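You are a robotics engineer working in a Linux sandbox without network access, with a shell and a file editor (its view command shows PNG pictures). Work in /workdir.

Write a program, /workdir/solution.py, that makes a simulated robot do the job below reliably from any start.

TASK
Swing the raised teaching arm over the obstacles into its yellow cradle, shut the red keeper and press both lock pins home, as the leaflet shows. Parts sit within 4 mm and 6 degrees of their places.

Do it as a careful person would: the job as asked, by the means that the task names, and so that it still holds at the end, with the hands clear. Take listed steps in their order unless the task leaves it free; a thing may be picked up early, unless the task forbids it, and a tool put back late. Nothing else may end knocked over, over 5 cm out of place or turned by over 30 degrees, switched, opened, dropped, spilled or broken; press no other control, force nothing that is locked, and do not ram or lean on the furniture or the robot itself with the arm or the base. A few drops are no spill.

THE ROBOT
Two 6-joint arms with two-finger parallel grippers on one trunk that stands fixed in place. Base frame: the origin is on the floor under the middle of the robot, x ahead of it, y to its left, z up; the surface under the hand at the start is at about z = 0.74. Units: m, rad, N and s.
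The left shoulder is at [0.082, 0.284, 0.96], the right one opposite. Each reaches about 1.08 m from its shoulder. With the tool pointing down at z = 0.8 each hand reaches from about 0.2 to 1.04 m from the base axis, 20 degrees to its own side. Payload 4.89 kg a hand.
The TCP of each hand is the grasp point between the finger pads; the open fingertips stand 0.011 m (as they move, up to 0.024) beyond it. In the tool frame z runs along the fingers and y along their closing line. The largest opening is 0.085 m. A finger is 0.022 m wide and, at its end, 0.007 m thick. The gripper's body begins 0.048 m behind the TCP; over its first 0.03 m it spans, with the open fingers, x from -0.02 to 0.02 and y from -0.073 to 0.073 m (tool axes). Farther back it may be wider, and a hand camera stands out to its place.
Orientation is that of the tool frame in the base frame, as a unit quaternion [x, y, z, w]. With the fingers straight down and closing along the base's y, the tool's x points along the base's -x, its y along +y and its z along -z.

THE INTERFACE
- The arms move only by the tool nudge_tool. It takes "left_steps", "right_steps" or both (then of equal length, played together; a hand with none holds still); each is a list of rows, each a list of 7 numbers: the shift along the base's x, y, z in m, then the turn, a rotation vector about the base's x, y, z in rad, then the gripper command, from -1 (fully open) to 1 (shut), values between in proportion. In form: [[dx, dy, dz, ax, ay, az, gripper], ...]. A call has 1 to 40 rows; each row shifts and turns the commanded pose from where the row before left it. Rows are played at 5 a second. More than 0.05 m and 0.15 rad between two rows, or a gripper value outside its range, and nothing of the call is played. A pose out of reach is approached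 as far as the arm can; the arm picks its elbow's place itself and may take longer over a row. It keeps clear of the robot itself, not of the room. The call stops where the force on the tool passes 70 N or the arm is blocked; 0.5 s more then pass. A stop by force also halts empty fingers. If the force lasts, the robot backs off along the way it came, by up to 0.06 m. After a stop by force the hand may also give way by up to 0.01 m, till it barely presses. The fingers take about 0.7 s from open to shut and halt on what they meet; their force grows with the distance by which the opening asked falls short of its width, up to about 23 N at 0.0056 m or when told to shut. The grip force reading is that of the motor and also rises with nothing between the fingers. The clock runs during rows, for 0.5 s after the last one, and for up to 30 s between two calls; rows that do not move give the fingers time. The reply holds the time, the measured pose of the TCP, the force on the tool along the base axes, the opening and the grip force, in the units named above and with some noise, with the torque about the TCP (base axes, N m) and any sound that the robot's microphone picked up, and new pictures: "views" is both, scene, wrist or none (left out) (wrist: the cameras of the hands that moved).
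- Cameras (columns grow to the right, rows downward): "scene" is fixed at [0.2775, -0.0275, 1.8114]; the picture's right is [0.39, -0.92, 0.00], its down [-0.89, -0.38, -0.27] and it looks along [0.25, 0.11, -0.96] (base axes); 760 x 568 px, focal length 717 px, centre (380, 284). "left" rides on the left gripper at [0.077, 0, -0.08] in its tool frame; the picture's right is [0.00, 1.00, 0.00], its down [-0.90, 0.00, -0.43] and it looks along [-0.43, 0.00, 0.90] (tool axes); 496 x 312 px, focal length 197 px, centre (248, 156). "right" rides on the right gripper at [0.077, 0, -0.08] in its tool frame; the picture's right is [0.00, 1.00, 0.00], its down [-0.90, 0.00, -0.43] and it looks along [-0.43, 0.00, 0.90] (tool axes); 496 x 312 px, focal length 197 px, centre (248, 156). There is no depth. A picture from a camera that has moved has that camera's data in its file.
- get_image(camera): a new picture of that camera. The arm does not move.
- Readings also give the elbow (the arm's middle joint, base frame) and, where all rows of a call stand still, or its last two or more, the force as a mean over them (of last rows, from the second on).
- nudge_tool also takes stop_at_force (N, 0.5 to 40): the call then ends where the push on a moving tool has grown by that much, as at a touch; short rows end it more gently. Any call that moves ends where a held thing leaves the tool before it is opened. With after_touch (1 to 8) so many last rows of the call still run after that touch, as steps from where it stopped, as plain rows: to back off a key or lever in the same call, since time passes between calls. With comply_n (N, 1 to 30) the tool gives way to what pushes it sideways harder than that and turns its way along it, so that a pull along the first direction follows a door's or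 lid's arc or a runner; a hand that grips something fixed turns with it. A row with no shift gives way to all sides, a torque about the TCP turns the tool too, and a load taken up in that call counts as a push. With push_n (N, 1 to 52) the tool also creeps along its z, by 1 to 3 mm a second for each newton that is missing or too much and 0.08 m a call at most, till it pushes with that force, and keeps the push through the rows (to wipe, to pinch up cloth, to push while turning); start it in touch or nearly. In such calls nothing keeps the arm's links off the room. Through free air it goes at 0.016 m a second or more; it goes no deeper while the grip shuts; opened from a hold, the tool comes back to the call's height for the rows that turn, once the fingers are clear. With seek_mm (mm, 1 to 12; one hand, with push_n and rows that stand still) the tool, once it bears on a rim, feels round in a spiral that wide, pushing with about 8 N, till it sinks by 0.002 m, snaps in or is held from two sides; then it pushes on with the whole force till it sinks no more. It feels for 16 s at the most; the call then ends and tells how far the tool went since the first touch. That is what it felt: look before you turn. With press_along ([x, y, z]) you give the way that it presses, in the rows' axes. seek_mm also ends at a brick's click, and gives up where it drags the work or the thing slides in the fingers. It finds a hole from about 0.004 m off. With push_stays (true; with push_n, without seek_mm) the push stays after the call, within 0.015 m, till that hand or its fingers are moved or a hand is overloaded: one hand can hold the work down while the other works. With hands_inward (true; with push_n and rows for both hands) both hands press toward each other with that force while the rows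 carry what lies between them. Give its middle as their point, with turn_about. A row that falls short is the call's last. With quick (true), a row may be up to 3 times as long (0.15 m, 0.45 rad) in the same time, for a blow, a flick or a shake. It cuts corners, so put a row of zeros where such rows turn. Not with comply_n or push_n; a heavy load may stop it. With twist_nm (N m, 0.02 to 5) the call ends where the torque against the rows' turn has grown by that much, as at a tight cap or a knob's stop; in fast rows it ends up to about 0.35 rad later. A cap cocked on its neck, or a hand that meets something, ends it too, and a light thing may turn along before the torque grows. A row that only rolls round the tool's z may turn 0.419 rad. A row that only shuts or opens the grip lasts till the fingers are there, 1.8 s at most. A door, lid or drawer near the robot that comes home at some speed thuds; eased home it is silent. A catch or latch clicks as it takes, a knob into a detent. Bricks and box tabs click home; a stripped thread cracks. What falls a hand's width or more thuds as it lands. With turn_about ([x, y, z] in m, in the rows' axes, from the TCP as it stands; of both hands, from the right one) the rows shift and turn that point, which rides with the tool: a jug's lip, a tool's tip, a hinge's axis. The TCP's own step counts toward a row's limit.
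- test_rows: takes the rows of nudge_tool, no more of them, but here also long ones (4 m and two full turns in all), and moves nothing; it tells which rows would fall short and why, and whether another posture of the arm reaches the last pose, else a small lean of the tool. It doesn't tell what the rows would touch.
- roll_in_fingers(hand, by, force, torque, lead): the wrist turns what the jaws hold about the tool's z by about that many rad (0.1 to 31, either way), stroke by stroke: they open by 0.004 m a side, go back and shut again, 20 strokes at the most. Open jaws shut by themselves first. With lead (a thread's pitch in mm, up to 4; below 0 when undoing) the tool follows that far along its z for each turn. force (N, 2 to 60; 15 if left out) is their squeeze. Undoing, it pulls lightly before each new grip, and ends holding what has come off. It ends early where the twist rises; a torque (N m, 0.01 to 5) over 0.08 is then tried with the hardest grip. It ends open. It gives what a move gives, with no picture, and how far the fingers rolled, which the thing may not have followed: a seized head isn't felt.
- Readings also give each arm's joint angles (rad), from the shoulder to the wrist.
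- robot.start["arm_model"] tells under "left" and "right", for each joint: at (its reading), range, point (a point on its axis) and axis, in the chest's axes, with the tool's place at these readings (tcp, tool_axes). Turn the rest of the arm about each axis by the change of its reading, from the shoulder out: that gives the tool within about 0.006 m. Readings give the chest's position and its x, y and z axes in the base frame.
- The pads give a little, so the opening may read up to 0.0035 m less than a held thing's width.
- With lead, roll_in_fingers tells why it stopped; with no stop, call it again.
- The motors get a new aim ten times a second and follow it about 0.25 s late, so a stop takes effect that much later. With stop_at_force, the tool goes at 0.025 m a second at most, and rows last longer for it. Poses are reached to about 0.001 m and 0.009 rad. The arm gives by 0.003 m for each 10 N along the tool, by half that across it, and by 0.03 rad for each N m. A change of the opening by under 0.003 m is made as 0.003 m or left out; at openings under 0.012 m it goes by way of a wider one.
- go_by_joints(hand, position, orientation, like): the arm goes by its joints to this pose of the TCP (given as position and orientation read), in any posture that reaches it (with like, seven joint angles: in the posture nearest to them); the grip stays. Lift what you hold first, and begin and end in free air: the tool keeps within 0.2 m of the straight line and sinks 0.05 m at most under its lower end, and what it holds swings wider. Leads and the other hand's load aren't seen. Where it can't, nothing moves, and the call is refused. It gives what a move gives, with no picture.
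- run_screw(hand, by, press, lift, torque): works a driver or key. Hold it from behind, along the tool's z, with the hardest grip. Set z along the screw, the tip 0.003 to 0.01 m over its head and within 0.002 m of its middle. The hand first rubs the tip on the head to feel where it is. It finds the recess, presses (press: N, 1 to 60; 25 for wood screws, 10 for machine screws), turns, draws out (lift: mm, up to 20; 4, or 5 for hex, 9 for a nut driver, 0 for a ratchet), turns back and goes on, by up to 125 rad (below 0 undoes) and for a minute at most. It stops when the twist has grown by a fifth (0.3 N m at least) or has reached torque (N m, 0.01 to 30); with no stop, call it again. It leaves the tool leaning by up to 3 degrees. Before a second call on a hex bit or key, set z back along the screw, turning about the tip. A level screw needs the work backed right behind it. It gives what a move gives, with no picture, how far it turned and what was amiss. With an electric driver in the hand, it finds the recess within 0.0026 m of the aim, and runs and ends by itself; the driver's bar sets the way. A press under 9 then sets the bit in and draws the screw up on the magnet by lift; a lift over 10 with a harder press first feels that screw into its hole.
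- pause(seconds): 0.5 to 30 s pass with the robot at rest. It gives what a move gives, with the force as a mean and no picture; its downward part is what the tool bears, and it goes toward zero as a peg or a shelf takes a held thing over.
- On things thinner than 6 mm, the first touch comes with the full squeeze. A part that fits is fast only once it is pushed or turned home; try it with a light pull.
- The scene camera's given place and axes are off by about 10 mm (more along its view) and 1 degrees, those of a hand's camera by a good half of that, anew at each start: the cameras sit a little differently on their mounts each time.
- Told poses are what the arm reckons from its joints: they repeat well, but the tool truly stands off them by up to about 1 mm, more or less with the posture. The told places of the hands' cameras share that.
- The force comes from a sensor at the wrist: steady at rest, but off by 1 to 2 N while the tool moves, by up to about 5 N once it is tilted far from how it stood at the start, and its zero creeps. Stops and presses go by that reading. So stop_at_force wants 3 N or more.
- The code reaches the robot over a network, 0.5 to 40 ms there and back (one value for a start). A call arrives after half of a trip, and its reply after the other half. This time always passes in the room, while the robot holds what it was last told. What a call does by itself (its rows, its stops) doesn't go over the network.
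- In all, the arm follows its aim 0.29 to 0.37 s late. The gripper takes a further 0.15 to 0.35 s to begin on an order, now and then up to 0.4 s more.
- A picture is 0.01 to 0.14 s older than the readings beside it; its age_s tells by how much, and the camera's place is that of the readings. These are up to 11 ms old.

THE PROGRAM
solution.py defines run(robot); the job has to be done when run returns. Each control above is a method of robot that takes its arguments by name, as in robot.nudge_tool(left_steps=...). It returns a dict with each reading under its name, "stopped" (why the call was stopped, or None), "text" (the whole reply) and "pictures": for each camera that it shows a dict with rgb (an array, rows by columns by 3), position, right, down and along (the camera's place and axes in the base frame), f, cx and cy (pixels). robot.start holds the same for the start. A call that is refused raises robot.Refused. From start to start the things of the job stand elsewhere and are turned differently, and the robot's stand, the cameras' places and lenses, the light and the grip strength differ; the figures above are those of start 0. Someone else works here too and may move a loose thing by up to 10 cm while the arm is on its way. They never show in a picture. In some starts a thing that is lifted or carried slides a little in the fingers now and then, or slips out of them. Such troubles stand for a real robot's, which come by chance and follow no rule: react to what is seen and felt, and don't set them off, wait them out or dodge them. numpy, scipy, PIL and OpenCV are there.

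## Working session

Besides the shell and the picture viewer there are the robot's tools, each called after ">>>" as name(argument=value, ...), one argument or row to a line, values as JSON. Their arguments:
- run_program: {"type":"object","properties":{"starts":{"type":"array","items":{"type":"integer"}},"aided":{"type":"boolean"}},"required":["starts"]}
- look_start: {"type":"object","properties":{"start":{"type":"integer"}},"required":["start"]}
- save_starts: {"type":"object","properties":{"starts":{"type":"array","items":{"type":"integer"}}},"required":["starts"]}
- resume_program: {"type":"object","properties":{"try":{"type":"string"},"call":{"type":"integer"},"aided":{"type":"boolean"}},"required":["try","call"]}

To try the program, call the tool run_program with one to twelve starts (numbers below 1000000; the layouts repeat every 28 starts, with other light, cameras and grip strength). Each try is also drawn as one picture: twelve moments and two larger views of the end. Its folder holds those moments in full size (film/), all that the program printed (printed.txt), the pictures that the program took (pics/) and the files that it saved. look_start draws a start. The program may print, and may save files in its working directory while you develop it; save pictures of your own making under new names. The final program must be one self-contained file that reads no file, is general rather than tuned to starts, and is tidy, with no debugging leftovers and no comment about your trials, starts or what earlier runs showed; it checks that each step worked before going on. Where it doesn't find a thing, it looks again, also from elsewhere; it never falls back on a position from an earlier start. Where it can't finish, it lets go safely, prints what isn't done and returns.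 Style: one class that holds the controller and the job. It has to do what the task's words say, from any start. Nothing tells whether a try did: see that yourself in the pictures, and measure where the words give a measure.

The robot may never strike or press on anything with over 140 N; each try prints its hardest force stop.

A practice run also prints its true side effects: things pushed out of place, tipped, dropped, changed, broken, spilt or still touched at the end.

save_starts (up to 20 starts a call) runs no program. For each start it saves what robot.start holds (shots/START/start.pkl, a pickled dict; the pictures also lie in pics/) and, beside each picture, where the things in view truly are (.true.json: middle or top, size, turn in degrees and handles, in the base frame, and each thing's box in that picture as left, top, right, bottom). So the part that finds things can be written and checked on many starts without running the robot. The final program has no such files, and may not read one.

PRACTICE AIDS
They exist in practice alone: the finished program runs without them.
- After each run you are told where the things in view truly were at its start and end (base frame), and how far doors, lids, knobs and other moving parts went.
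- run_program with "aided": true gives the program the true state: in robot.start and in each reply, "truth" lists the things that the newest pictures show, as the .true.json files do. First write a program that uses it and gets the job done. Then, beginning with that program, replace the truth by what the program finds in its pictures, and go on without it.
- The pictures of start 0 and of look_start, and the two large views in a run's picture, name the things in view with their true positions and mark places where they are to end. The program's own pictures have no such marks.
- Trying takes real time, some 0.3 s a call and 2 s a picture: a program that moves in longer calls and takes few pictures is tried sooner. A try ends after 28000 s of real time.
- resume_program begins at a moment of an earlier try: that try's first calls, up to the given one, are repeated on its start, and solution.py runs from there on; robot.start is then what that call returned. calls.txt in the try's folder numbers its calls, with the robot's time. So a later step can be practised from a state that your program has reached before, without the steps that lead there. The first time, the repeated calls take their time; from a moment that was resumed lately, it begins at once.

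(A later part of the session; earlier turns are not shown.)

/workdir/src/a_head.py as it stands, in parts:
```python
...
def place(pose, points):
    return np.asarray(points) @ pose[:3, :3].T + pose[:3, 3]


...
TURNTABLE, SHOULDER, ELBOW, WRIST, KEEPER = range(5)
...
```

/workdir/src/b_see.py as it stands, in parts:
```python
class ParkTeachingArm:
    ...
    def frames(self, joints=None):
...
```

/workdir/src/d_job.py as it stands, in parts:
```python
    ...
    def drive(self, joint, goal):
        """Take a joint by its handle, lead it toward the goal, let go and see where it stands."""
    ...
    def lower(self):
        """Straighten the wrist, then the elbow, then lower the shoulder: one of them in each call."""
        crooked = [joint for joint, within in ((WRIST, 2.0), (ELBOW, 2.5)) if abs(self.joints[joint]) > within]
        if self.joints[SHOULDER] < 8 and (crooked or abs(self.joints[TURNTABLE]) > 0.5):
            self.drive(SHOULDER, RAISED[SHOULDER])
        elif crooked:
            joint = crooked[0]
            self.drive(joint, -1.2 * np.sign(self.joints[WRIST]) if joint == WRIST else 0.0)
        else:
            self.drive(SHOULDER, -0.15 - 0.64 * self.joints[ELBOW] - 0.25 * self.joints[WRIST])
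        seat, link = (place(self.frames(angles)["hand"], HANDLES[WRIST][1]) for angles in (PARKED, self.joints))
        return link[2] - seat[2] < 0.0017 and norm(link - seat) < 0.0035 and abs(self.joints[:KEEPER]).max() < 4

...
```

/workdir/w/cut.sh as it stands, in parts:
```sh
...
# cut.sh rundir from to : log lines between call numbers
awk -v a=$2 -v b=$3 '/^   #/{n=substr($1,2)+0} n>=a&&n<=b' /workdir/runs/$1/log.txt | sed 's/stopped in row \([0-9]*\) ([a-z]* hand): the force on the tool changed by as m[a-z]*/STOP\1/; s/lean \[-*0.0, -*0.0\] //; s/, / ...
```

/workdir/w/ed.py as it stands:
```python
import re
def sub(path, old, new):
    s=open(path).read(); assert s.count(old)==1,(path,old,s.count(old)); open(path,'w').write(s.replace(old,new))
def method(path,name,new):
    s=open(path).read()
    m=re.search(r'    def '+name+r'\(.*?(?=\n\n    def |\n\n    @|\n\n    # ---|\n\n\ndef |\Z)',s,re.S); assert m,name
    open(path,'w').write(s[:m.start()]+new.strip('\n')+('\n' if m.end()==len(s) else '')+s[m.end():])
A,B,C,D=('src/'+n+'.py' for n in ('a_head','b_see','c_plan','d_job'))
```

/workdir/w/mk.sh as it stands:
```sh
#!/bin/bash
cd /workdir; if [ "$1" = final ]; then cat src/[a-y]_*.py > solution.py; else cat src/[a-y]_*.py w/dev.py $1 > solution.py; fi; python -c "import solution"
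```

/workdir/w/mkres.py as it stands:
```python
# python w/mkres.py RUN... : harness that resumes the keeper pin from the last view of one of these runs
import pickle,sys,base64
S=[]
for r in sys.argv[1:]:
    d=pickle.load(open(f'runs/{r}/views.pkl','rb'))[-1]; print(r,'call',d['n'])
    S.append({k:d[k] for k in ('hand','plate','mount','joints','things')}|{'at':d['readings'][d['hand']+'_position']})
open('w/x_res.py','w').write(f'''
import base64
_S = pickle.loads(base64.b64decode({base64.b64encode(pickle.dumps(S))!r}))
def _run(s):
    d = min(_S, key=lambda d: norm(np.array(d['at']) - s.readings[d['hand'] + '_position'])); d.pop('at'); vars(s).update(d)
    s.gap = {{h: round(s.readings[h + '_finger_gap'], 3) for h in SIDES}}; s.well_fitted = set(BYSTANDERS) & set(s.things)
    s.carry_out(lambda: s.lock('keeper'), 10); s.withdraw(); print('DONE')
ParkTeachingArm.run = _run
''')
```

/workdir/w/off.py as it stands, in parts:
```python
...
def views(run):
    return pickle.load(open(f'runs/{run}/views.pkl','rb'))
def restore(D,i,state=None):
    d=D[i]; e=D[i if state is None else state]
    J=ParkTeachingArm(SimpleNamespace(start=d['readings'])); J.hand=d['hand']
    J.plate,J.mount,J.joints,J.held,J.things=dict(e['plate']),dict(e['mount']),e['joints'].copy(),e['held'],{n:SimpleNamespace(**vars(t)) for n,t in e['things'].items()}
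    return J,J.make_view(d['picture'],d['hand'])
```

>>> run_program(
  starts=[1025,101,129,157],
  aided=true,
)

```text
start 1025: the program ran to its end; ended at 466 s after 254 calls; force stops 0; side effects: none; picture: runs/028_start1025/film.png
truly, at the start (base frame, m): lock pin middle [0.625, 0.063, 0.759], turned 168.0 degrees; lock pin middle [0.531, -0.116, 0.763], turned -85.0 degrees; teaching arm forearm middle [0.526, 0.13, 0.906], turned to 28.0 degrees (shut 0.0, open 28.0); teaching arm hand middle [0.489, 0.232, 0.909], turned to -42.0 degrees (shut 0.0, open -42.0); teaching arm upper link middle [0.557, 0.045, 0.869], turned to 16.0 degrees (shut 0.0, open 16.0); teaching arm turntable middle [0.574, 0.012, 0.786], turned to -160.0 degrees (shut 0.0, open -160.0); wooden pillar middle [0.4, 0.14, 0.782], turned -110.0 degrees; keeper bar middle [0.606, -0.22, 0.832], turned to 90.0 degrees (shut 0.0, open 90.0); marker cone middle [0.39, 0.02, 0.792], turned -78.0 degrees; pin holder middle [0.59, 0.31, 0.753], turned -90.0 degrees; green cylinder middle [0.4, -0.1, 0.775], turned -90.0 degrees; pin holder middle [0.59, -0.41, 0.753], turned -90.0 degrees; leaflet middle [0.777, -0.157, 0.873], turned -97.0 degrees
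truly, at the end (base frame, m): lock pin middle [0.514, 0.01, 0.777], turned 115.0 degrees; lock pin middle [0.548, -0.218, 0.833], turned 140.0 degrees; pin holder middle [0.59, 0.31, 0.753], turned -90.0 degrees; pin holder middle [0.59, -0.41, 0.753], turned -90.0 degrees
truly, parts that move: teaching arm forearm turns from 0 (shut) to 28 (open) degrees: 28 at the start, -1.7 to 28.7 on the way, -1.6 at the end; teaching arm hand turns from 0 (shut) to -42 (open) degrees: -42 at the start, -42.5 to 1.3 on the way, 1 at the end; teaching arm upper link turns from 0 (shut) to 16 (open) degrees: 16 at the start, 0.6 to 16.2 on the way, 0.6 at the end; teaching arm turntable turns from 0 (shut) to -160 (open) degrees: -160 at the start, -160 to 0.4 on the way, 0.2 at the end; keeper bar turns from 0 (shut) to 90 (open) degrees: 90 at the start, -0 to 90 on the way, 0 at the end

start 101: the program ran to its end; ended at 463 s after 254 calls; force stops 0; side effects: none; picture: runs/028_start101/film.png
truly, at the start (base frame, m): lock pin middle [0.625, 0.063, 0.759], turned 168.0 degrees; lock pin middle [0.531, -0.116, 0.763], turned -85.0 degrees; teaching arm forearm middle [0.526, 0.13, 0.906], turned to 28.0 degrees (shut 0.0, open 28.0); teaching arm hand middle [0.489, 0.232, 0.909], turned to -42.0 degrees (shut 0.0, open -42.0); keeper bar middle [0.606, -0.22, 0.832], turned to 90.0 degrees (shut 0.0, open 90.0); teaching arm upper link middle [0.557, 0.045, 0.869], turned to 16.0 degrees (shut 0.0, open 16.0); teaching arm turntable middle [0.574, 0.011, 0.786], turned to -160.0 degrees (shut 0.0, open -160.0); leaflet middle [0.776, -0.157, 0.873], turned -97.0 degrees; wooden pillar middle [0.4, 0.14, 0.782], turned -110.0 degrees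; pin holder middle [0.59, -0.41, 0.753], turned -90.0 degrees; marker cone middle [0.39, 0.02, 0.792], turned -78.0 degrees; green cylinder middle [0.4, -0.1, 0.775], turned -90.0 degrees; pin holder middle [0.59, 0.31, 0.753], turned -90.0 degrees
truly, at the end (base frame, m): lock pin middle [0.514, 0.01, 0.777], turned 114.0 degrees; lock pin middle [0.548, -0.218, 0.833], turned 140.0 degrees; pin holder middle [0.59, 0.31, 0.753], turned -90.0 degrees; pin holder middle [0.59, -0.41, 0.753], turned -90.0 degrees; wooden pillar middle [0.4, 0.14, 0.782], turned -110.0 degrees
truly, parts that move: teaching arm forearm turns from 0 (shut) to 28 (open) degrees: 28 at the start, -2.5 to 29.1 on the way, -2.5 at the end; teaching arm hand turns from 0 (shut) to -42 (open) degrees: -42 at the start, -42.5 to 0.3 on the way, 0.2 at the end; keeper bar turns from 0 (shut) to 90 (open) degrees: 90 at the start, -0 to 90 on the way, 0.1 at the end; teaching arm upper link turns from 0 (shut) to 16 (open) degrees: 16 at the start, 1.5 to 16 on the way, 1.5 at the end; teaching arm turntable turns from 0 (shut) to -160 (open) degrees: -160 at the start, -160 to 0.3 on the way, 0 at the end

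start 129: the program ran to its end; ended at 495 s after 277 calls; force stops 0; side effects: none; picture: runs/028_start129/film.png
truly, at the start (base frame, m): lock pin middle [0.625, 0.063, 0.759], turned 168.0 degrees; lock pin middle [0.531, -0.116, 0.763], turned -85.0 degrees; teaching arm forearm middle [0.526, 0.13, 0.906], turned to 28.0 degrees (shut 0.0, open 28.0); teaching arm hand middle [0.489, 0.232, 0.909], turned to -42.0 degrees (shut 0.0, open -42.0); keeper bar middle [0.606, -0.22, 0.832], turned to 90.0 degrees (shut 0.0, open 90.0); teaching arm upper link middle [0.557, 0.045, 0.869], turned to 16.0 degrees (shut 0.0, open 16.0); pin holder middle [0.59, -0.41, 0.753], turned -90.0 degrees; leaflet middle [0.776, -0.157, 0.873], turned -97.0 degrees; teaching arm turntable middle [0.574, 0.011, 0.786], turned to -160.0 degrees (shut 0.0, open -160.0); masking tape middle [0.85, -0.49, 0.752], turned -83.0 degrees; pin holder middle [0.59, 0.31, 0.753], turned -90.0 degrees; wooden pillar middle [0.4, 0.14, 0.782], turned -110.0 degrees; marker cone middle [0.39, 0.02, 0.792], turned -78.0 degrees
truly, at the end (base frame, m): lock pin middle [0.514, 0.01, 0.777], turned 114.0 degrees; lock pin middle [0.548, -0.218, 0.833], turned 140.0 degrees; pin holder middle [0.59, 0.31, 0.753], turned -90.0 degrees; pin holder middle [0.59, -0.41, 0.753], turned -90.0 degrees; wooden pillar middle [0.4, 0.14, 0.782], turned -110.0 degrees
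truly, parts that move: teaching arm forearm turns from 0 (shut) to 28 (open) degrees: 28 at the start, -2.2 to 28.5 on the way, -2.1 at the end; teaching arm hand turns from 0 (shut) to -42 (open) degrees: -42 at the start, -42.5 to 2 on the way, 0.6 at the end; keeper bar turns from 0 (shut) to 90 (open) degrees: 90 at the start, -0 to 90.8 on the way, 0 at the end; teaching arm upper link turns from 0 (shut) to 16 (open) degrees: 16 at the start, 1.1 to 16.3 on the way, 1.1 at the end; teaching arm turntable turns from 0 (shut) to -160 (open) degrees: -160 at the start, -160 to 0.1 on the way, 0 at the end

start 157: the program ran to its end; ended at 464 s after 254 calls; force stops 0; side effects: none; picture: runs/028_start157/film.png
truly, at the start (base frame, m): lock pin middle [0.625, 0.063, 0.759], turned 168.0 degrees; lock pin middle [0.531, -0.116, 0.763], turned -85.0 degrees; teaching arm forearm middle [0.526, 0.13, 0.906], turned to 28.0 degrees (shut 0.0, open 28.0); teaching arm hand middle [0.489, 0.232, 0.909], turned to -42.0 degrees (shut 0.0, open -42.0); teaching arm upper link middle [0.557, 0.045, 0.869], turned to 16.0 degrees (shut 0.0, open 16.0); teaching arm turntable middle [0.574, 0.012, 0.786], turned to -160.0 degrees (shut 0.0, open -160.0); keeper bar middle [0.606, -0.22, 0.832], turned to 90.0 degrees (shut 0.0, open 90.0); wooden pillar middle [0.4, 0.14, 0.782], turned -110.0 degrees; marker cone middle [0.39, 0.02, 0.792], turned -78.0 degrees; pin holder middle [0.59, -0.41, 0.753], turned -90.0 degrees; pin holder middle [0.59, 0.31, 0.753], turned -90.0 degrees; leaflet middle [0.777, -0.157, 0.873], turned -97.0 degrees; green cylinder middle [0.4, -0.1, 0.775], turned -90.0 degrees
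truly, at the end (base frame, m): lock pin middle [0.514, 0.01, 0.777], turned 113.0 degrees; lock pin middle [0.548, -0.218, 0.833], turned 140.0 degrees; pin holder middle [0.59, 0.31, 0.753], turned -90.0 degrees; pin holder middle [0.59, -0.41, 0.753], turned -90.0 degrees; wooden pillar middle [0.4, 0.14, 0.782], turned -110.0 degrees
truly, parts that move: teaching arm forearm turns from 0 (shut) to 28 (open) degrees: 28 at the start, -1.1 to 28.6 on the way, -0.8 at the end; teaching arm hand turns from 0 (shut) to -42 (open) degrees: -42 at the start, -42.5 to 1 on the way, 0.7 at the end; teaching arm upper link turns from 0 (shut) to 16 (open) degrees: 16 at the start, 0.2 to 16 on the way, 0.2 at the end; teaching arm turntable turns from 0 (shut) to -160 (open) degrees: -160 at the start, -160 to 0.3 on the way, 0.1 at the end; keeper bar turns from 0 (shut) to 90 (open) degrees: 90 at the start, -0 to 90 on the way, 0.1 at the end
```

```bash
cd /workdir && python w/log.py 028; awk '/>> drive 2/{c=1} />> lock/{c=0} c' runs/028_start101/log.txt | grep -v "view\|bystander" | cut -c1-190 | head -52
```

```text
028_start101 survey pick D0 D3 D2 D1 D4 pick insert put_aside pick insert <held -5.1,19.3,-60> d7.7 d15.0 press !snap#209 pick insert <held -0.1,15.8,45> d6.4 d14.6 press !snap#245 |DONE |calls 254 pics 41 cpu 29
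028_start1025 survey pick D0 D3 D2 D1 D4 pick insert put_aside pick insert <held -6.5,19.3,-60> d7.0 d15.4 press !snap#209 pick insert <held -0.2,15.5,45> d5.9 d14.5 press !snap#245 |DONE |calls 254 pics 41 cpu 30
028_start129 survey pick D0 D3 D2 D3 D1 D4 pick insert put_aside pick insert <held -4.5,19.2,-60> d8.0 d15.0 press !snap#232 pick insert <held 0.3,16.4,45> d7.1 d15.6 press !snap#268 |DONE |calls 277 pics 43 cpu 30
028_start157 survey pick D0 D3 D2 D1 D4 pick insert put_aside pick insert <held -5.1,19.2,-60> d5.8 d14.6 press !snap#209 pick insert <held 0.1,16.3,45> d8.3 d14.5 press !snap#245 |DONE |calls 254 pics 41 cpu 31
>> drive 2 0.0
   #95 164s l [64.7, -174.2, 312.9] lean [-25.0, 0.0] yaw -90.0 F [0.1, 0.7, -0.6] gap 55.1  [0.1, 15.8, 29.1, 0.2, 90.0]
   #96 166s l [0.6, -112.6, 211.0] lean [-22.0, -0.0] yaw -90.0 F [0.1, 0.7, -0.1] gap 55.1  [0.1, 15.8, 29.1, 0.2, 90.0]
   #97 168s l [0.5, -120.4, 189.3] lean [-22.0, -0.0] yaw -90.0 F [0.1, 0.9, 0.1] gap 55.1  [0.1, 15.8, 29.1, 0.2, 90.0]
   #98 169s l [1.1, -124.7, 179.1] lean [-21.0, 0.0] yaw -90.0 F [0.3, 0.7, -0.2] gap 55.1  [0.1, 15.8, 29.1, 0.2, 90.0]
   #99 171s l [-0.0, -126.8, 174.4] lean [-22.0, -0.0] yaw -89.0 F [0.4, 0.3, -0.1] gap 55.1  [0.1, 15.8, 29.1, 0.2, 90.0]
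   #100 172s l [-0.0, -126.8, 174.4] lean [-22.0, -0.0] yaw -90.0 F [0.1, 1.4, 1.2] gap 32.0  [0.0, 15.8, 29.1, 0.2, 90.0]
   #101 174s l [-0.2, -128.0, 169.8] lean [-17.0, 0.0] yaw -90.0 F [-1.6, -1.9, 2.7] gap 32.0  [-0.1, 15.7, 25.5, 0.1, 90.0]
   #102 175s l [-0.1, -128.2, 162.2] lean [-11.0, -0.0] yaw -90.0 F [0.2, -1.5, 3.0] gap 32.0  [-0.0, 15.6, 19.1, 0.1, 90.0]
   #103 176s l [-0.2, -127.4, 154.3] lean [-5.0, -0.0] yaw -90.0 F [1.6, -4.4, 2.7] gap 32.0  [-0.1, 15.6, 12.5, 0.1, 90.0]
   #104 178s l [-0.2, -126.5, 148.8] lean [-1.0, -0.0] yaw -90.0 F [0.5, -4.1, 2.6] gap 32.0  [0.0, 15.6, 7.7, 0.0, 90.0]
   #105 179s l [-0.0, -125.2, 143.8] lean [3.0, -0.0] yaw -90.0 F [-1.1, -6.1, 0.6] gap 32.0  [0.0, 15.6, 3.5, -0.0, 90.0]
   #106 180s l [0.1, -123.3, 138.3] lean [8.0, -0.0] yaw -90.0 F [-0.1, -8.0, 0.4] gap 32.0  [0.1, 15.6, -1.5, -0.0, 90.0]
   #107 181s l [-0.2, -123.1, 138.2] lean [8.0, -0.0] yaw -90.0 F [1.0, -7.7, 0.5] gap 32.0  [-0.1, 15.7, -1.7, -0.1, 90.0]
   #108 182s l [-0.3, -123.1, 138.2] lean [8.0, -0.0] yaw -91.0 F [-1.7, -6.1, 0.8] gap 32.0  [-0.1, 15.7, -1.7, -0.1, 90.0]
   #109 184s l [-0.3, -123.1, 138.2] lean [8.0, -0.0] yaw -91.0 F [0.0, 0.4, 0.4] gap 55.4  [-0.1, 15.7, -1.8, -0.1, 90.0]
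   #110 186s l [-0.5, -129.9, 182.6] lean [8.0, -0.0] yaw -91.0 F [-0.1, 0.6, -0.3] gap 55.4  [-0.1, 15.7, -1.8, -0.1, 90.0]
>> measure
   #111 188s l [-65.4, -210.9, 242.6] lean [0.0, -0.0] yaw -90.0 F [0.3, 0.9, -0.1] gap 55.4  [-0.1, 15.7, -1.8, -0.1, 90.0]
   #114 192s l [65.6, -170.5, 244.3] lean [-25.0, 0.0] yaw -90.0 F [0.5, 0.8, -0.6] gap 55.4  [-0.1, 15.7, -1.8, -0.1, 90.0]
 * fit_fixture q0.81  P[570.2, 11.0, 739.5] yaw-0.03 j[-0.13, 15.54, -1.82, 0.22, 90.25] (0.2s)
 * fit_fixture q0.84 ('hand', 'forearm') P[570.2, 11.0, 739.5] yaw-0.03 j[-0.13, 15.54, -1.82, 0.22, 90.25] (0.0s)
>> lower
>> drive 1 0.9633160738082063
   #117 196s l [-0.4, -130.0, 175.6] lean [10.0, -0.0] yaw -90.0 F [-0.2, 0.4, 0.8] gap 55.4  [-0.1, 15.7, -1.8, -0.1, 90.0]
   #118 198s l [-0.5, -125.9, 151.6] lean [10.0, -0.0] yaw -90.0 F [-0.4, 0.6, 0.8] gap 55.4  [-0.1, 15.7, -1.8, -0.1, 90.0]
   #119 200s l [-0.1, -123.7, 141.8] lean [11.0, 0.0] yaw -90.0 F [-0.1, 0.4, 0.6] gap 55.4  [-0.1, 15.7, -1.8, -0.1, 90.0]
   #120 201s l [-1.4, -123.1, 136.0] lean [10.0, -0.0] yaw -90.0 F [0.0, 0.2, 0.8] gap 55.4  [-0.1, 15.7, -1.8, -0.1, 90.0]
   #121 203s l [-1.3, -123.2, 136.0] lean [10.0, -0.0] yaw -91.0 F [0.2, 0.0, 0.8] gap 32.0  [-0.5, 15.7, -1.8, -0.2, 90.0]
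   #122 204s l [0.4, -125.1, 132.0] lean [13.0, 0.0] yaw -90.0 F [-2.4, 1.7, 3.5] gap 32.0  [0.3, 14.1, -2.1, -0.2, 90.0]
   #123 206s l [0.6, -128.2, 125.5] lean [16.0, 0.0] yaw -90.0 F [0.4, 0.5, 4.9] gap 32.0  [0.3, 11.1, -2.2, -0.2, 90.0]
   #124 207s l [0.3, -130.8, 118.3] lean [19.0, 0.0] yaw -90.0 F [0.3, 1.3, 2.8] gap 32.0  [0.3, 8.0, -2.4, -0.3, 90.0]
   #125 208s l [0.2, -132.5, 112.9] lean [21.0, 0.0] yaw -90.0 F [0.5, 1.4, 3.1] gap 32.0  [0.2, 5.6, -2.4, -0.3, 90.0]
   #126 210s l [-0.0, -134.2, 107.8] lean [23.0, 0.0] yaw -90.0 F [1.4, 2.5, 3.9] gap 32.0  [0.0, 3.5, -2.5, -0.4, 90.0]
   #127 211s l [-0.1, -135.3, 103.4] lean [25.0, 0.0] yaw -90.0 F [1.1, 1.4, 4.8] gap 32.0  [0.0, 1.6, -2.5, -0.1, 90.0]
   #128 212s l [-0.2, -135.3, 103.4] lean [25.0, 0.0] yaw -90.0 F [1.2, 1.0, 5.4] gap 32.0  [-0.0, 1.6, -2.5, -0.0, 90.0]
   #129 213s l [-0.1, -135.3, 103.2] lean [25.0, 0.0] yaw -90.0 F [-2.5, 3.7, 6.4] gap 32.0  [0.0, 1.5, -2.5, 0.1, 90.0]
   #130 214s l [-0.1, -135.4, 103.1] lean [25.0, 0.0] yaw -90.0 F [-0.4, 0.9, 0.8] gap 55.4  [0.0, 1.5, -2.5, 0.2, 90.0]
   #131 216s l [0.4, -154.5, 143.8] lean [25.0, 0.0] yaw -90.0 F [-0.3, 1.2, 0.0] gap 55.4  [0.0, 1.5, -2.5, 0.2, 90.0]
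>> measure
   #132 218s l [-64.8, -216.0, 189.5] lean [-0.0, 0.0] yaw -90.0 F [-0.1, 0.8, 0.1] gap 55.4  [0.0, 1.5, -2.5, 0.2, 90.0]
   #135 222s l [65.6, -215.7, 189.6] lean [-0.0, -0.0] yaw -90.0 F [-0.5, 0.4, 0.3] gap 55.4  [0.0, 1.5, -2.5, 0.2, 90.0]
 * fit_fixture q0.89  P[570.2, 10.8, 739.7] yaw-0.05 j[0.05, 1.43, -2.45, 0.24, 90.12] (0.2s)
 * fit_fixture q0.91 ('hand', 'forearm') P[570.2, 10.8, 739.7] yaw-0.05 j[0.05, 1.43, -2.45, 0.24, 90.12] (0.0s)
>> shut_keeper
>> drive 4 -2.5
   #138 225s l [65.5, -215.5, 189.5] lean [-0.0, -0.0] yaw -90.0 F [-0.5, 0.3, 0.2] gap 36.4  [0.0, 1.5, -2.5, 0.2, 90.0]
   #139 232s l [36.6, -195.9, 161.9] lean [0.0, 0.0] yaw 90.0 F [-0.1, 0.8, 1.0] gap 36.4  [0.0, 1.5, -2.5, 0.2, 90.0]
   #140 234s l [36.2, -194.5, 137.5] lean [-0.0, 0.0] yaw 90.0 F [-0.1, 0.3, 0.6] gap 36.4  [0.0, 1.5, -2.5, 0.2, 90.0]
   #141 235s l [35.8, -195.4, 128.1] lean [-0.0, 0.0] yaw 90.0 F [0.1, 0.5, 0.4] gap 36.4  [0.0, 1.5, -2.5, 0.2, 90.0]
   #142 237s l [36.3, -194.3, 122.1] lean [-0.0, 0.0] yaw 90.0 F [-0.3, 0.7, 0.6] gap 36.4  [0.0, 1.5, -2.5, 0.2, 90.0]
   #143 238s l [36.3, -194.3, 122.1] lean [-0.0, 0.0] yaw 90.0 F [0.6, 0.5, 0.1] gap 17.6  [0.0, 1.5, -2.5, 0.2, 89.1]
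```

```bash
cd /workdir && cat > w/t14.py <<'EOF'
exec(open('w/off.py').read())
import re
D=views('028_start101'); J,_=restore(D,len(D)-1)
def off(j):
    a,b=J.frames(np.array(j,float)),J.frames(np.zeros(5))
    return [round(1000*norm(place(a[l],p)-place(b[l],p)),1) for l,p in (('upper',(.054,0,0)),('forearm',(0,0,0)),('forearm',(.054,0,0)),('hand',(0,0,0)),('hand',(.064,0,0)),('hand',(.136,0,0)))]
for j in ([0,1.5,-2.5,.2,0],[0,1.1,-2.1,.6,0],[.2,.6,-1.6,1,0],[.1,-.2,.5,-.6,0],[.3,0,-.8,1.3,0]): print(j,off(j))
rows=[]
for f in sorted(glob.glob('runs/01[5-7]_*/log.txt')+glob.glob('runs/028_*/log.txt')):
    L=open(f).read().split('>> ')
    def last(blk): 
        m=re.findall(r'\[(-?[\d.]+), (-?[\d.]+), (-?[\d.]+), (-?[\d.]+), (-?[\d.]+)\]',' '.join(l for l in blk.split('\n') if l.startswith('   #')))
        return [float(x) for x in m[-1]]
    e=[last(b)[2] for b in L if b.startswith('drive 2')]; s=[last(b) for b in L if b.startswith('drive 1')]
    h=[re.search(r'#\d+ \d+s (\w)',b.split('\n')[-3])[1] for b in L if b.startswith('drive 2')]
    if e and s: rows.append((e[-1],s[-1][2],s[-1][3],off(s[-1][:4]+[0])[4])); print(f.split('/')[1],h,e,s[-1][:4],off(s[-1][:4]+[0])[4])
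print(np.mean(rows,0),np.std(rows,0))
EOF
python w/t14.py | sed 's/np.float64//g'
```

```text
[0, 1.5, -2.5, 0.2, 0] [(1.4), (2.9), (3.0), (3.3), (3.3), (3.5)]
[0, 1.1, -2.1, 0.6, 0] [(1.0), (2.1), (2.2), (2.7), (2.7), (2.8)]
[0.2, 0.6, -1.6, 1, 0] [(0.6), (1.2), (1.5), (2.2), (2.3), (2.4)]
[0.1, -0.2, 0.5, -0.6, 0] [(0.2), (0.4), (0.5), (0.7), (0.8), (1.0)]
[0.3, 0, -0.8, 1.3, 0] [(0.2), (0.4), (1.0), (1.8), (1.7), (1.9)]
015_start10 ['l'] [-0.6] [0.0, 0.2, -0.9, 1.0] 1.2
015_start3 ['l'] [-0.8] [0.3, 0.5, -1.4, 1.0] 2.2
015_start34 ['r'] [-0.7] [0.3, 0.4, -0.7, 0.0] 1.5
015_start5 ['l'] [-0.4] [0.3, 0.5, -0.8, -0.2] 1.6
016_start32 ['l'] [-0.7] [-0.0, 0.1, -0.8, 1.1] 1.1
016_start36 ['r'] [-0.8] [-0.1, 0.8, -1.2, -0.3] 1.6
016_start42 ['l'] [-0.8] [0.0, 0.8, -1.7, 0.6] 2.3
016_start43 ['r'] [-1.3] [0.1, 0.4, -1.5, 1.7] 2.0
016_start48 ['l'] [-0.5] [-0.1, 0.5, -0.8, -0.4] 1.2
016_start49 ['l'] [-1.1] [-0.2, 0.4, -1.9, 2.4] 2.7
016_start51 ['r'] [-0.5] [0.2, 0.6, -0.7, -0.7] 1.2
016_start52 ['l'] [-0.7] [0.1, -0.2, -0.5, 1.6] 0.8
016_start54 ['r'] [-0.6] [0.2, 0.6, -0.7, -0.8] 1.2
016_start55 ['l'] [0.3] [-0.1, -0.6, 0.5, 0.7] 0.8
017_start29 ['r'] [-0.1] [0.2, -0.0, -0.2, 0.0] 1.0
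017_start39 ['r'] [-0.4] [0.2, 0.3, -1.0, 0.9] 1.6
017_start40 ['l'] [-0.6] [0.2, 0.3, -0.9, 0.7] 1.4
017_start41 ['l'] [-0.7] [0.2, 0.5, -1.3, 0.9] 1.9
017_start44 ['l'] [-0.8] [-0.2, -0.3, -0.1, 1.0] 0.9
017_start45 ['l'] [-0.5] [0.1, 0.2, -1.0, 1.3] 1.4
017_start46 ['r'] [-1.0] [-0.1, 0.3, -1.1, 1.9] 1.6
017_start47 ['r'] [-0.0] [-0.2, -0.4, 0.2, 0.7] 0.9
017_start52 ['l'] [-0.5] [-0.2, 0.1, -1.0, 1.7] 1.5
017_start53 ['r'] [-1.6] [0.1, 0.5, -1.3, 0.8] 1.8
028_start101 ['l'] [-1.8] [0.0, 1.5, -2.5, 0.2] 3.3
028_start1025 ['l'] [-0.8] [0.2, 0.6, -1.6, 1.0] 2.3
028_start129 ['l'] [-1.3] [0.0, 1.1, -2.1, 0.6] 2.7
028_start157 ['l'] [-1.0] [0.1, 0.2, -0.8, 0.7] 1.2
[-0.72 -0.99  0.72  1.6 ] [0.44 0.64 0.77 0.62]
```

```bash
cd /workdir && python - <<'EOF'
exec(open('w/ed.py').read())
sub(D,'''        """Straighten the wrist, then the elbow, then lower the shoulder: one of them in each call."""
        crooked = [joint for joint, within in ((WRIST, 2.0), (ELBOW, 2.5)) if abs(self.joints[joint]) > within]
''','''        """Straighten the wrist, then the elbow, then lower the shoulder: one of them in each call.

        The wrist lags behind the hand that leads it and the elbow runs ahead; their goals allow for that.
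        """
        crooked = [joint for joint in (WRIST, ELBOW) if abs(self.joints[joint]) > 2.0]
''')
sub(D,'''self.drive(joint, -1.2 * np.sign(self.joints[WRIST]) if joint == WRIST else 0.0)''','''self.drive(joint, np.sign(self.joints[joint]) * (-0.8 if joint == WRIST else 0.9))''')
EOF
awk 'length>120' src/*.py; w/mk.sh
```

```text
(no output)
```

>>> run_program(
  starts=[101,118,119,120,121,122,123,126],
  aided=true,
)

```text
start 101: the program ran to its end; ended at 457 s after 254 calls; force stops 0; side effects: none; picture: runs/029_start101/film.png
truly, at the start (base frame, m): lock pin middle [0.625, 0.063, 0.759], turned 168.0 degrees; lock pin middle [0.531, -0.116, 0.763], turned -85.0 degrees; teaching arm forearm middle [0.526, 0.13, 0.906], turned to 28.0 degrees (shut 0.0, open 28.0); teaching arm hand middle [0.489, 0.232, 0.909], turned to -42.0 degrees (shut 0.0, open -42.0); keeper bar middle [0.606, -0.22, 0.832], turned to 90.0 degrees (shut 0.0, open 90.0); teaching arm upper link middle [0.557, 0.045, 0.869], turned to 16.0 degrees (shut 0.0, open 16.0); teaching arm turntable middle [0.574, 0.011, 0.786], turned to -160.0 degrees (shut 0.0, open -160.0); leaflet middle [0.776, -0.157, 0.873], turned -97.0 degrees; wooden pillar middle [0.4, 0.14, 0.782], turned -110.0 degrees; pin holder middle [0.59, -0.41, 0.753], turned -90.0 degrees; marker cone middle [0.39, 0.02, 0.792], turned -78.0 degrees; green cylinder middle [0.4, -0.1, 0.775], turned -90.0 degrees; pin holder middle [0.59, 0.31, 0.753], turned -90.0 degrees
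truly, at the end (base frame, m): lock pin middle [0.514, 0.01, 0.777], turned 113.0 degrees; lock pin middle [0.548, -0.218, 0.833], turned 140.0 degrees; pin holder middle [0.59, 0.31, 0.753], turned -90.0 degrees; pin holder middle [0.59, -0.41, 0.753], turned -90.0 degrees; wooden pillar middle [0.4, 0.14, 0.782], turned -110.0 degrees
truly, parts that move: teaching arm forearm turns from 0 (shut) to 28 (open) degrees: 28 at the start, -0.1 to 28.9 on the way, -0.1 at the end; teaching arm hand turns from 0 (shut) to -42 (open) degrees: -42 at the start, -42.5 to 0.3 on the way, -0.2 at the end; keeper bar turns from 0 (shut) to 90 (open) degrees: 90 at the start, -0 to 90 on the way, 0.2 at the end; teaching arm upper link turns from 0 (shut) to 16 (open) degrees: 16 at the start, 0 to 16.2 on the way, -0 at the end; teaching arm turntable turns from 0 (shut) to -160 (open) degrees: -160 at the start, -160 to 0.4 on the way, 0.3 at the end

start 118: the program ran to its end; ended at 398 s after 231 calls; force stops 0; side effects: none; picture: runs/029_start118/film.png
truly, at the start (base frame, m): lock pin middle [0.592, 0.276, 0.763], turned 53.0 degrees; lock pin middle [0.598, -0.386, 0.763], turned 43.0 degrees; teaching arm hand middle [0.589, 0.232, 0.909], turned to -42.0 degrees (shut 0.0, open -42.0); teaching arm forearm middle [0.626, 0.13, 0.906], turned to 28.0 degrees (shut 0.0, open 28.0); teaching arm upper link middle [0.657, 0.045, 0.869], turned to 16.0 degrees (shut 0.0, open 16.0); wooden pillar middle [0.5, 0.14, 0.782], turned -110.0 degrees; teaching arm turntable middle [0.674, 0.012, 0.786], turned to -160.0 degrees (shut 0.0, open -160.0); pin holder middle [0.69, 0.31, 0.753], turned -90.0 degrees; marker cone middle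 [0.49, 0.02, 0.792], turned -78.0 degrees; keeper bar middle [0.706, -0.22, 0.832], turned to 90.0 degrees (shut 0.0, open 90.0); green cylinder middle [0.5, -0.1, 0.775], turned -90.0 degrees; pin holder middle [0.69, -0.41, 0.753], turned -90.0 degrees
truly, at the end (base frame, m): lock pin middle [0.614, 0.01, 0.777], turned 24.0 degrees; lock pin middle [0.648, -0.218, 0.833], turned 58.0 degrees; wooden pillar middle [0.5, 0.14, 0.782], turned -110.0 degrees
truly, parts that move: teaching arm hand turns from 0 (shut) to -42 (open) degrees: -42 at the start, -42.5 to 0.1 on the way, -0.2 at the end; teaching arm forearm turns from 0 (shut) to 28 (open) degrees: 28 at the start, -0.4 to 28.1 on the way, -0.2 at the end; teaching arm upper link turns from 0 (shut) to 16 (open) degrees: 16 at the start, 0.1 to 16.3 on the way, 0.1 at the end; teaching arm turntable turns from 0 (shut) to -160 (open) degrees: -160 at the start, -160 to 0.1 on the way, 0 at the end; keeper bar turns from 0 (shut) to 90 (open) degrees: 90 at the start, -0 to 90.5 on the way, 0.1 at the end

start 119: the program ran to its end; ended at 388 s after 223 calls; force stops 0; side effects: none; picture: runs/029_start119/film.png
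truly, at the start (base frame, m): lock pin middle [0.638, 0.154, 0.763], turned -104.0 degrees; lock pin middle [0.709, -0.212, 0.763], turned -20.0 degrees; teaching arm forearm middle [0.526, 0.18, 0.906], turned to 28.0 degrees (shut 0.0, open 28.0); teaching arm upper link middle [0.557, 0.095, 0.869], turned to 16.0 degrees (shut 0.0, open 16.0); teaching arm hand middle [0.489, 0.282, 0.909], turned to -42.0 degrees (shut 0.0, open -42.0); leaflet middle [0.783, 0.074, 0.873], turned -88.0 degrees; teaching arm turntable middle [0.574, 0.062, 0.786], turned to -160.0 degrees (shut 0.0, open -160.0); pin holder middle [0.59, 0.36, 0.753], turned -90.0 degrees; wooden pillar middle [0.4, 0.19, 0.782], turned -110.0 degrees; keeper bar middle [0.606, -0.17, 0.832], turned to 90.0 degrees (shut 0.0, open 90.0); pin holder middle [0.59, -0.36, 0.753], turned -90.0 degrees; marker cone middle [0.39, 0.07, 0.792], turned -78.0 degrees; green cylinder middle [0.4, -0.05, 0.775], turned -90.0 degrees; masking tape middle [0.85, -0.44, 0.752], turned -83.0 degrees; notebook middle [0.85, 0.44, 0.746], turned -97.0 degrees
truly, at the end (base frame, m): lock pin middle [0.514, 0.06, 0.777], turned -119.0 degrees; lock pin middle [0.548, -0.168, 0.833], turned -6.0 degrees; pin holder middle [0.59, 0.36, 0.753], turned -90.0 degrees; pin holder middle [0.59, -0.36, 0.753], turned -90.0 degrees; wooden pillar middle [0.4, 0.19, 0.782], turned -110.0 degrees
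truly, parts that move: teaching arm forearm turns from 0 (shut) to 28 (open) degrees: 28 at the start, -0.2 to 28.3 on the way, -0.1 at the end; teaching arm upper link turns from 0 (shut) to 16 (open) degrees: 16 at the start, -0.3 to 16.2 on the way, -0.3 at the end; teaching arm hand turns from 0 (shut) to -42 (open) degrees: -42 at the start, -42.5 to 1.4 on the way, 1.1 at the end; teaching arm turntable turns from 0 (shut) to -160 (open) degrees: -160 at the start, -160 to 0.5 on the way, -0.2 at the end; keeper bar turns from 0 (shut) to 90 (open) degrees: 90 at the start, -0 to 90.5 on the way, 0.1 at the end

start 120: the program ran to its end; ended at 395 s after 225 calls; force stops 0; side effects: none; picture: runs/029_start120/film.png
truly, at the start (base frame, m): lock pin middle [0.759, 0.405, 0.763], turned -135.0 degrees; lock pin middle [0.597, -0.317, 0.763], turned -176.0 degrees; teaching arm hand middle [0.589, 0.232, 0.909], turned to -42.0 degrees (shut 0.0, open -42.0); teaching arm forearm middle [0.626, 0.13, 0.906], turned to 28.0 degrees (shut 0.0, open 28.0); wooden pillar middle [0.5, 0.14, 0.782], turned -110.0 degrees; keeper bar middle [0.706, -0.22, 0.832], turned to 90.0 degrees (shut 0.0, open 90.0); teaching arm upper link middle [0.657, 0.045, 0.869], turned to 16.0 degrees (shut 0.0, open 16.0); green cylinder middle [0.5, -0.1, 0.775], turned -90.0 degrees; marker cone middle [0.49, 0.02, 0.792], turned -78.0 degrees; pin holder middle [0.69, 0.31, 0.753], turned -90.0 degrees; teaching arm turntable middle [0.674, 0.011, 0.786], turned to -160.0 degrees (shut 0.0, open -160.0); pin holder middle [0.69, -0.41, 0.753], turned -90.0 degrees; leaflet middle [0.859, -0.106, 0.873], turned -90.0 degrees
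truly, at the end (base frame, m): lock pin middle [0.614, 0.01, 0.777], turned 179.0 degrees; lock pin middle [0.648, -0.218, 0.833], turned -176.0 degrees; wooden pillar middle [0.5, 0.14, 0.782], turned -110.0 degrees
truly, parts that move: teaching arm hand turns from 0 (shut) to -42 (open) degrees: -42 at the start, -42.5 to -0.2 on the way, -0.2 at the end; teaching arm forearm turns from 0 (shut) to 28 (open) degrees: 28 at the start, 0.1 to 29.4 on the way, 0.2 at the end; keeper bar turns from 0 (shut) to 90 (open) degrees: 90 at the start, -0 to 91.3 on the way, 0 at the end; teaching arm upper link turns from 0 (shut) to 16 (open) degrees: 16 at the start, -0.2 to 16.2 on the way, -0.2 at the end; teaching arm turntable turns from 0 (shut) to -160 (open) degrees: -160 at the start, -160 to 0.4 on the way, -0 at the end

start 121: the program ran to its end; ended at 478 s after 278 calls; force stops 0; side effects: none; picture: runs/029_start121/film.png
truly, at the start (base frame, m): lock pin middle [0.494, 0.305, 0.763], turned 122.0 degrees; lock pin middle [0.715, -0.234, 0.763], turned -150.0 degrees; teaching arm forearm middle [0.576, 0.18, 0.906], turned to 28.0 degrees (shut 0.0, open 28.0); teaching arm hand middle [0.539, 0.282, 0.909], turned to -42.0 degrees (shut 0.0, open -42.0); keeper bar middle [0.656, -0.17, 0.832], turned to 90.0 degrees (shut 0.0, open 90.0); teaching arm upper link middle [0.607, 0.095, 0.869], turned to 16.0 degrees (shut 0.0, open 16.0); pin holder middle [0.64, -0.36, 0.753], turned -90.0 degrees; teaching arm turntable middle [0.624, 0.062, 0.786], turned to -160.0 degrees (shut 0.0, open -160.0); wooden pillar middle [0.45, 0.19, 0.782], turned -110.0 degrees; marker cone middle [0.44, 0.07, 0.792], turned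 -78.0 degrees; masking tape middle [0.9, -0.44, 0.752], turned -83.0 degrees; pin holder middle [0.64, 0.36, 0.753], turned -90.0 degrees; leaflet middle [0.881, -0.024, 0.873], turned -82.0 degrees; green cylinder middle [0.45, -0.05, 0.775], turned -90.0 degrees
truly, at the end (base frame, m): lock pin middle [0.564, 0.06, 0.777], turned 59.0 degrees; lock pin middle [0.598, -0.168, 0.833], turned -120.0 degrees; wooden pillar middle [0.45, 0.19, 0.782], turned -110.0 degrees; pin holder middle [0.64, 0.36, 0.753], turned -90.0 degrees
truly, parts that move: teaching arm forearm turns from 0 (shut) to 28 (open) degrees: 28 at the start, 0.7 to 28.7 on the way, 0.9 at the end; teaching arm hand turns from 0 (shut) to -42 (open) degrees: -42 at the start, -42.5 to 0.7 on the way, 0.3 at the end; keeper bar turns from 0 (shut) to 90 (open) degrees: 90 at the start, -0 to 90 on the way, 0 at the end; teaching arm upper link turns from 0 (shut) to 16 (open) degrees: 16 at the start, -0.7 to 16 on the way, -0.7 at the end; teaching arm turntable turns from 0 (shut) to -160 (open) degrees: -160 at the start, -160 to 0.2 on the way, -0 at the end

start 122: the program ran to its end; ended at 420 s after 249 calls; force stops 0; side effects: none; picture: runs/029_start122/film.png
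truly, at the start (base frame, m): lock pin middle [0.564, 0.194, 0.763], turned 62.0 degrees; lock pin middle [0.555, -0.282, 0.763], turned 171.0 degrees; teaching arm forearm middle [0.526, 0.18, 0.906], turned to 28.0 degrees (shut 0.0, open 28.0); teaching arm hand middle [0.489, 0.282, 0.909], turned to -42.0 degrees (shut 0.0, open -42.0); keeper bar middle [0.606, -0.17, 0.832], turned to 90.0 degrees (shut 0.0, open 90.0); teaching arm upper link middle [0.557, 0.095, 0.869], turned to 16.0 degrees (shut 0.0, open 16.0); pin holder middle [0.59, -0.36, 0.753], turned -90.0 degrees; teaching arm turntable middle [0.574, 0.061, 0.786], turned to -160.0 degrees (shut 0.0, open -160.0); pin holder middle [0.59, 0.36, 0.753], turned -90.0 degrees; wooden pillar middle [0.4, 0.19, 0.782], turned -110.0 degrees; green cylinder middle [0.4, -0.05, 0.775], turned -90.0 degrees; leaflet middle [0.795, 0.006, 0.873], turned -97.0 degrees; marker cone middle [0.39, 0.07, 0.792], turned -78.0 degrees; masking tape middle [0.85, -0.44, 0.752], turned -83.0 degrees
truly, at the end (base frame, m): lock pin middle [0.514, 0.06, 0.777], turned 62.0 degrees; lock pin middle [0.548, -0.168, 0.833], turned -97.0 degrees; pin holder middle [0.59, 0.36, 0.753], turned -90.0 degrees; pin holder middle [0.59, -0.36, 0.753], turned -90.0 degrees; wooden pillar middle [0.4, 0.19, 0.782], turned -110.0 degrees
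truly, parts that move: teaching arm forearm turns from 0 (shut) to 28 (open) degrees: 28 at the start, -0.3 to 28.5 on the way, -0.2 at the end; teaching arm hand turns from 0 (shut) to -42 (open) degrees: -42 at the start, -42.5 to 0.8 on the way, 0.4 at the end; keeper bar turns from 0 (shut) to 90 (open) degrees: 90 at the start, -0 to 90.3 on the way, 0 at the end; teaching arm upper link turns from 0 (shut) to 16 (open) degrees: 16 at the start, -0.1 to 16.4 on the way, -0.1 at the end; teaching arm turntable turns from 0 (shut) to -160 (open) degrees: -160 at the start, -160 to 0.3 on the way, 0 at the end

start 123: the program ran to its end; ended at 373 s after 222 calls; force stops 0; side effects: none; picture: runs/029_start123/film.png
truly, at the start (base frame, m): lock pin middle [0.619, 0.165, 0.763], turned 22.0 degrees; lock pin middle [0.818, 0.02, 0.763], turned 139.0 degrees; keeper bar middle [0.756, -0.17, 0.832], turned to 90.0 degrees (shut 0.0, open 90.0); teaching arm hand middle [0.639, 0.282, 0.909], turned to -42.0 degrees (shut 0.0, open -42.0); teaching arm forearm middle [0.676, 0.18, 0.906], turned to 28.0 degrees (shut 0.0, open 28.0); pin holder middle [0.74, -0.36, 0.753], turned -90.0 degrees; green cylinder middle [0.55, -0.05, 0.775], turned -90.0 degrees; wooden pillar middle [0.55, 0.19, 0.782], turned -110.0 degrees; teaching arm upper link middle [0.707, 0.095, 0.869], turned to 16.0 degrees (shut 0.0, open 16.0); marker cone middle [0.54, 0.07, 0.792], turned -78.0 degrees; teaching arm turntable middle [0.724, 0.061, 0.786], turned to -160.0 degrees (shut 0.0, open -160.0); leaflet middle [0.96, -0.081, 0.873], turned -95.0 degrees; pin holder middle [0.74, 0.36, 0.753], turned -90.0 degrees
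truly, at the end (base frame, m): lock pin middle [0.664, 0.06, 0.777], turned 22.0 degrees; lock pin middle [0.698, -0.168, 0.833], turned 79.0 degrees
truly, parts that move: keeper bar turns from 0 (shut) to 90 (open) degrees: 90 at the start, -0 to 90 on the way, 0 at the end; teaching arm hand turns from 0 (shut) to -42 (open) degrees: -42 at the start, -42.5 to 2 on the way, 1.4 at the end; teaching arm forearm turns from 0 (shut) to 28 (open) degrees: 28 at the start, -0.1 to 29.1 on the way, 0.1 at the end; teaching arm upper link turns from 0 (shut) to 16 (open) degrees: 16 at the start, -0.6 to 17.2 on the way, -0.6 at the end; teaching arm turntable turns from 0 (shut) to -160 (open) degrees: -160 at the start, -160 to 0.4 on the way, -0 at the end

start 126: the program ran to its end; ended at 391 s after 223 calls; force stops 0; side effects: none; picture: runs/029_start126/film.png
truly, at the start (base frame, m): lock pin middle [0.594, 0.264, 0.763], turned 178.0 degrees; lock pin middle [0.553, -0.29, 0.763], turned 86.0 degrees; teaching arm forearm middle [0.526, 0.18, 0.906], turned to 28.0 degrees (shut 0.0, open 28.0); teaching arm hand middle [0.489, 0.282, 0.909], turned to -42.0 degrees (shut 0.0, open -42.0); teaching arm upper link middle [0.557, 0.095, 0.869], turned to 16.0 degrees (shut 0.0, open 16.0); pin holder middle [0.59, -0.36, 0.753], turned -90.0 degrees; keeper bar middle [0.606, -0.17, 0.832], turned to 90.0 degrees (shut 0.0, open 90.0); teaching arm turntable middle [0.574, 0.061, 0.786], turned to -160.0 degrees (shut 0.0, open -160.0); pin holder middle [0.59, 0.36, 0.753], turned -90.0 degrees; masking tape middle [0.85, -0.44, 0.752], turned -83.0 degrees; wooden pillar middle [0.4, 0.19, 0.782], turned -110.0 degrees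; leaflet middle [0.788, -0.086, 0.873], turned -85.0 degrees; notebook middle [0.85, 0.44, 0.746], turned -97.0 degrees; marker cone middle [0.39, 0.07, 0.792], turned -78.0 degrees
truly, at the end (base frame, m): lock pin middle [0.514, 0.06, 0.777], turned 148.0 degrees; lock pin middle [0.548, -0.168, 0.833], turned 55.0 degrees; pin holder middle [0.59, 0.36, 0.753], turned -90.0 degrees; pin holder middle [0.59, -0.36, 0.753], turned -90.0 degrees; wooden pillar middle [0.4, 0.19, 0.782], turned -110.0 degrees
truly, parts that move: teaching arm forearm turns from 0 (shut) to 28 (open) degrees: 28 at the start, -0.7 to 28.6 on the way, -0.4 at the end; teaching arm hand turns from 0 (shut) to -42 (open) degrees: -42 at the start, -42.5 to 1.9 on the way, 1.9 at the end; teaching arm upper link turns from 0 (shut) to 16 (open) degrees: 16 at the start, -0.3 to 16.8 on the way, -0.3 at the end; keeper bar turns from 0 (shut) to 90 (open) degrees: 90 at the start, -0 to 90.5 on the way, 0.1 at the end; teaching arm turntable turns from 0 (shut) to -160 (open) degrees: -160 at the start, -160 to 0.2 on the way, -0.1 at the end
```

```bash
cd /workdir && python w/log.py 029 | cut -c1-330; python w/mkres.py 020_start34 020_start74 020_start92; w/mk.sh w/x_res.py
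```

```text
029_start101 survey pick D0 D3 D2 D1 D4 pick insert put_aside pick insert <held -5.6,20.0,-60> d5.4 d14.3 press !snap#209 pick insert <held 0.4,15.2,45> d5.5 d14.3 press !snap#245 |DONE |calls 254 pics 41 cpu 24
029_start118 survey D0 D3 D2 D1 D4 pick insert d8.0 d15.1 press !snap#184 pick insert d5.7 d14.9 press !snap#222 |DONE |calls 231 pics 36 cpu 15
029_start119 survey D0 D3 D2 D1 D4 pick insert d4.9 d15.0 press !snap#176 pick insert d7.2 d15.0 press !snap#214 |DONE |calls 223 pics 34 cpu 13
029_start120 survey D0 D3 D2 D1 D4 pick insert d6.2 d14.2 press !snap#178 pick insert d6.2 d15.3 press !snap#216 |DONE |calls 225 pics 34 cpu 14
029_start121 survey D0 D3 D2 D1 D4 pick insert !thud#163 STOP#163: the held thing left the tool; the comm |the pin has slipped out of its grip. recover search_pins pick insert put_aside STOP#191: the held thing left the tool; the comm |the pin has slipped out of its grip. recover search_pins pick insert <held -5.6,20.5,-60> d7.9
029_start122 survey D0 D3 D2 D1 D4 pick insert d4.9 d14.8 press !snap#176 pick insert STOP#201: the held thing left the tool; the comm |the pin has slipped out of its grip. recover search_pins pick insert d6.9 d15.2 press !snap#240 |DONE |calls 249 pics 40 cpu 15
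029_start123 survey D0 D3 D2 D1 D4 pick insert d7.9 d15.3 press !snap#177 pick insert d5.6 d14.4 press !snap#213 |DONE |calls 222 pics 34 cpu 14
029_start126 survey D0 D3 D2 D1 D4 pick insert d8.4 d14.8 press !snap#176 pick insert d6.9 d14.8 press !snap#214 |DONE |calls 223 pics 34 cpu 14
020_start34 call 313
020_start74 call 272
020_start92 call 312
```

```bash
cd /workdir && grep -E "^   #(16[0-3]|18[6-9]|19[0-1]) " runs/029_start121/log.txt | sed 's/stopped in row/row/; s/ \[-\?0\.[0-9], -\?0.*\] (/ (/' | cut -c1-200; echo;  grep -E "^   #(19[7-9]|20[01]) " runs/029_start122/log.txt | cut -c1-220
```

```text
   #160 259s l [-126.4, 245.0, 49.6] lean ([-1.0, -0.0, 27.0], 0)
   #161 260s l [-126.4, 245.0, 49.7] lean ([-1.0, -0.0, 27.0], 0)
   #162 263s l [-126.9, 244.8, 99.0] lean ([-1.0, 0.0, 26.0], 0)
   #163 267s l [-55.3, -0.1, 149.7] lean [0.0, -0.0] yaw -30.0 F [0.5, 0.0, -0.1] gap 0.0 row 19 (left hand): the held thing left the tool; the comma [-0.0, -0.7, 0.9, 0.3, -0.0] heard: thud
   #186 301s l [-51.9, 2.8, 69.5] lean [4.0, -20.0] yaw 16.0 F [1.3, -0.1, -0.4] gap 55.9  ([6.0, 1.0, 24.0], 90)
   #187 302s l [-50.2, 4.0, 64.7] lean [4.0, -20.0] yaw 16.0 F ([6.0, 0.0, 19.0], 90)
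   #188 304s l [-49.7, 3.8, 64.8] lean [4.0, -20.0] yaw 16.0 F [1.3, -0.2, -0.1] gap 46.7  ([7.0, 0.0, 19.0], 90)
   #189 306s l [-61.1, 0.9, 101.4] lean [4.0, -20.0] yaw 16.0 F ([7.0, 0.0, 20.0], 91)
   #190 312s l [-55.2, 119.8, 53.5] lean [-3.0, 0.0] yaw -7.0 F ([7.0, -0.0, 19.0], 93)
   #191 314s l [-55.2, 119.8, 47.2] lean [-3.0, 0.0] yaw -7.0 F ([5.0, 0.0, 38.0], 90)

   #197 328s r [-14.5, -342.4, 52.9] lean [-0.0, 0.0] yaw 60.0 F [-0.1, 0.4, -0.4] gap 29.6  [0.0, -0.1, -0.2, 0.4, 0.0] ([-1.0, 1.0, 30.0], 0)
   #198 330s r [-14.7, -342.4, 49.0] lean [0.0, -0.0] yaw 60.0 F [0.0, -0.3, 0.4] gap 29.6  [0.0, -0.1, -0.2, 0.4, 0.0] ([-1.0, 1.0, 26.0], 0)
   #199 331s r [-14.7, -342.4, 49.1] lean [0.0, -0.0] yaw 60.0 F [0.4, -0.4, 0.5] gap 17.9  [0.0, -0.1, -0.2, 0.4, 0.0] ([-1.0, 1.0, 26.0], 0)
   #200 333s r [-15.2, -342.3, 99.4] lean [0.0, -0.0] yaw 60.0 F [-0.2, 0.0, -0.9] gap 17.9  [0.0, -0.1, -0.2, 0.4, 0.0] ([-1.0, 0.0, 26.0], 0)
   #201 335s r [-15.2, -339.0, 150.6] lean [0.0, -0.0] yaw 59.0 F [-0.3, -0.1, -0.8] gap 0.0 stopped in row 5 (right hand): the held thing left the tool; the comma [0.0, -0.1, -0.2, 0.4, 0.0]
```

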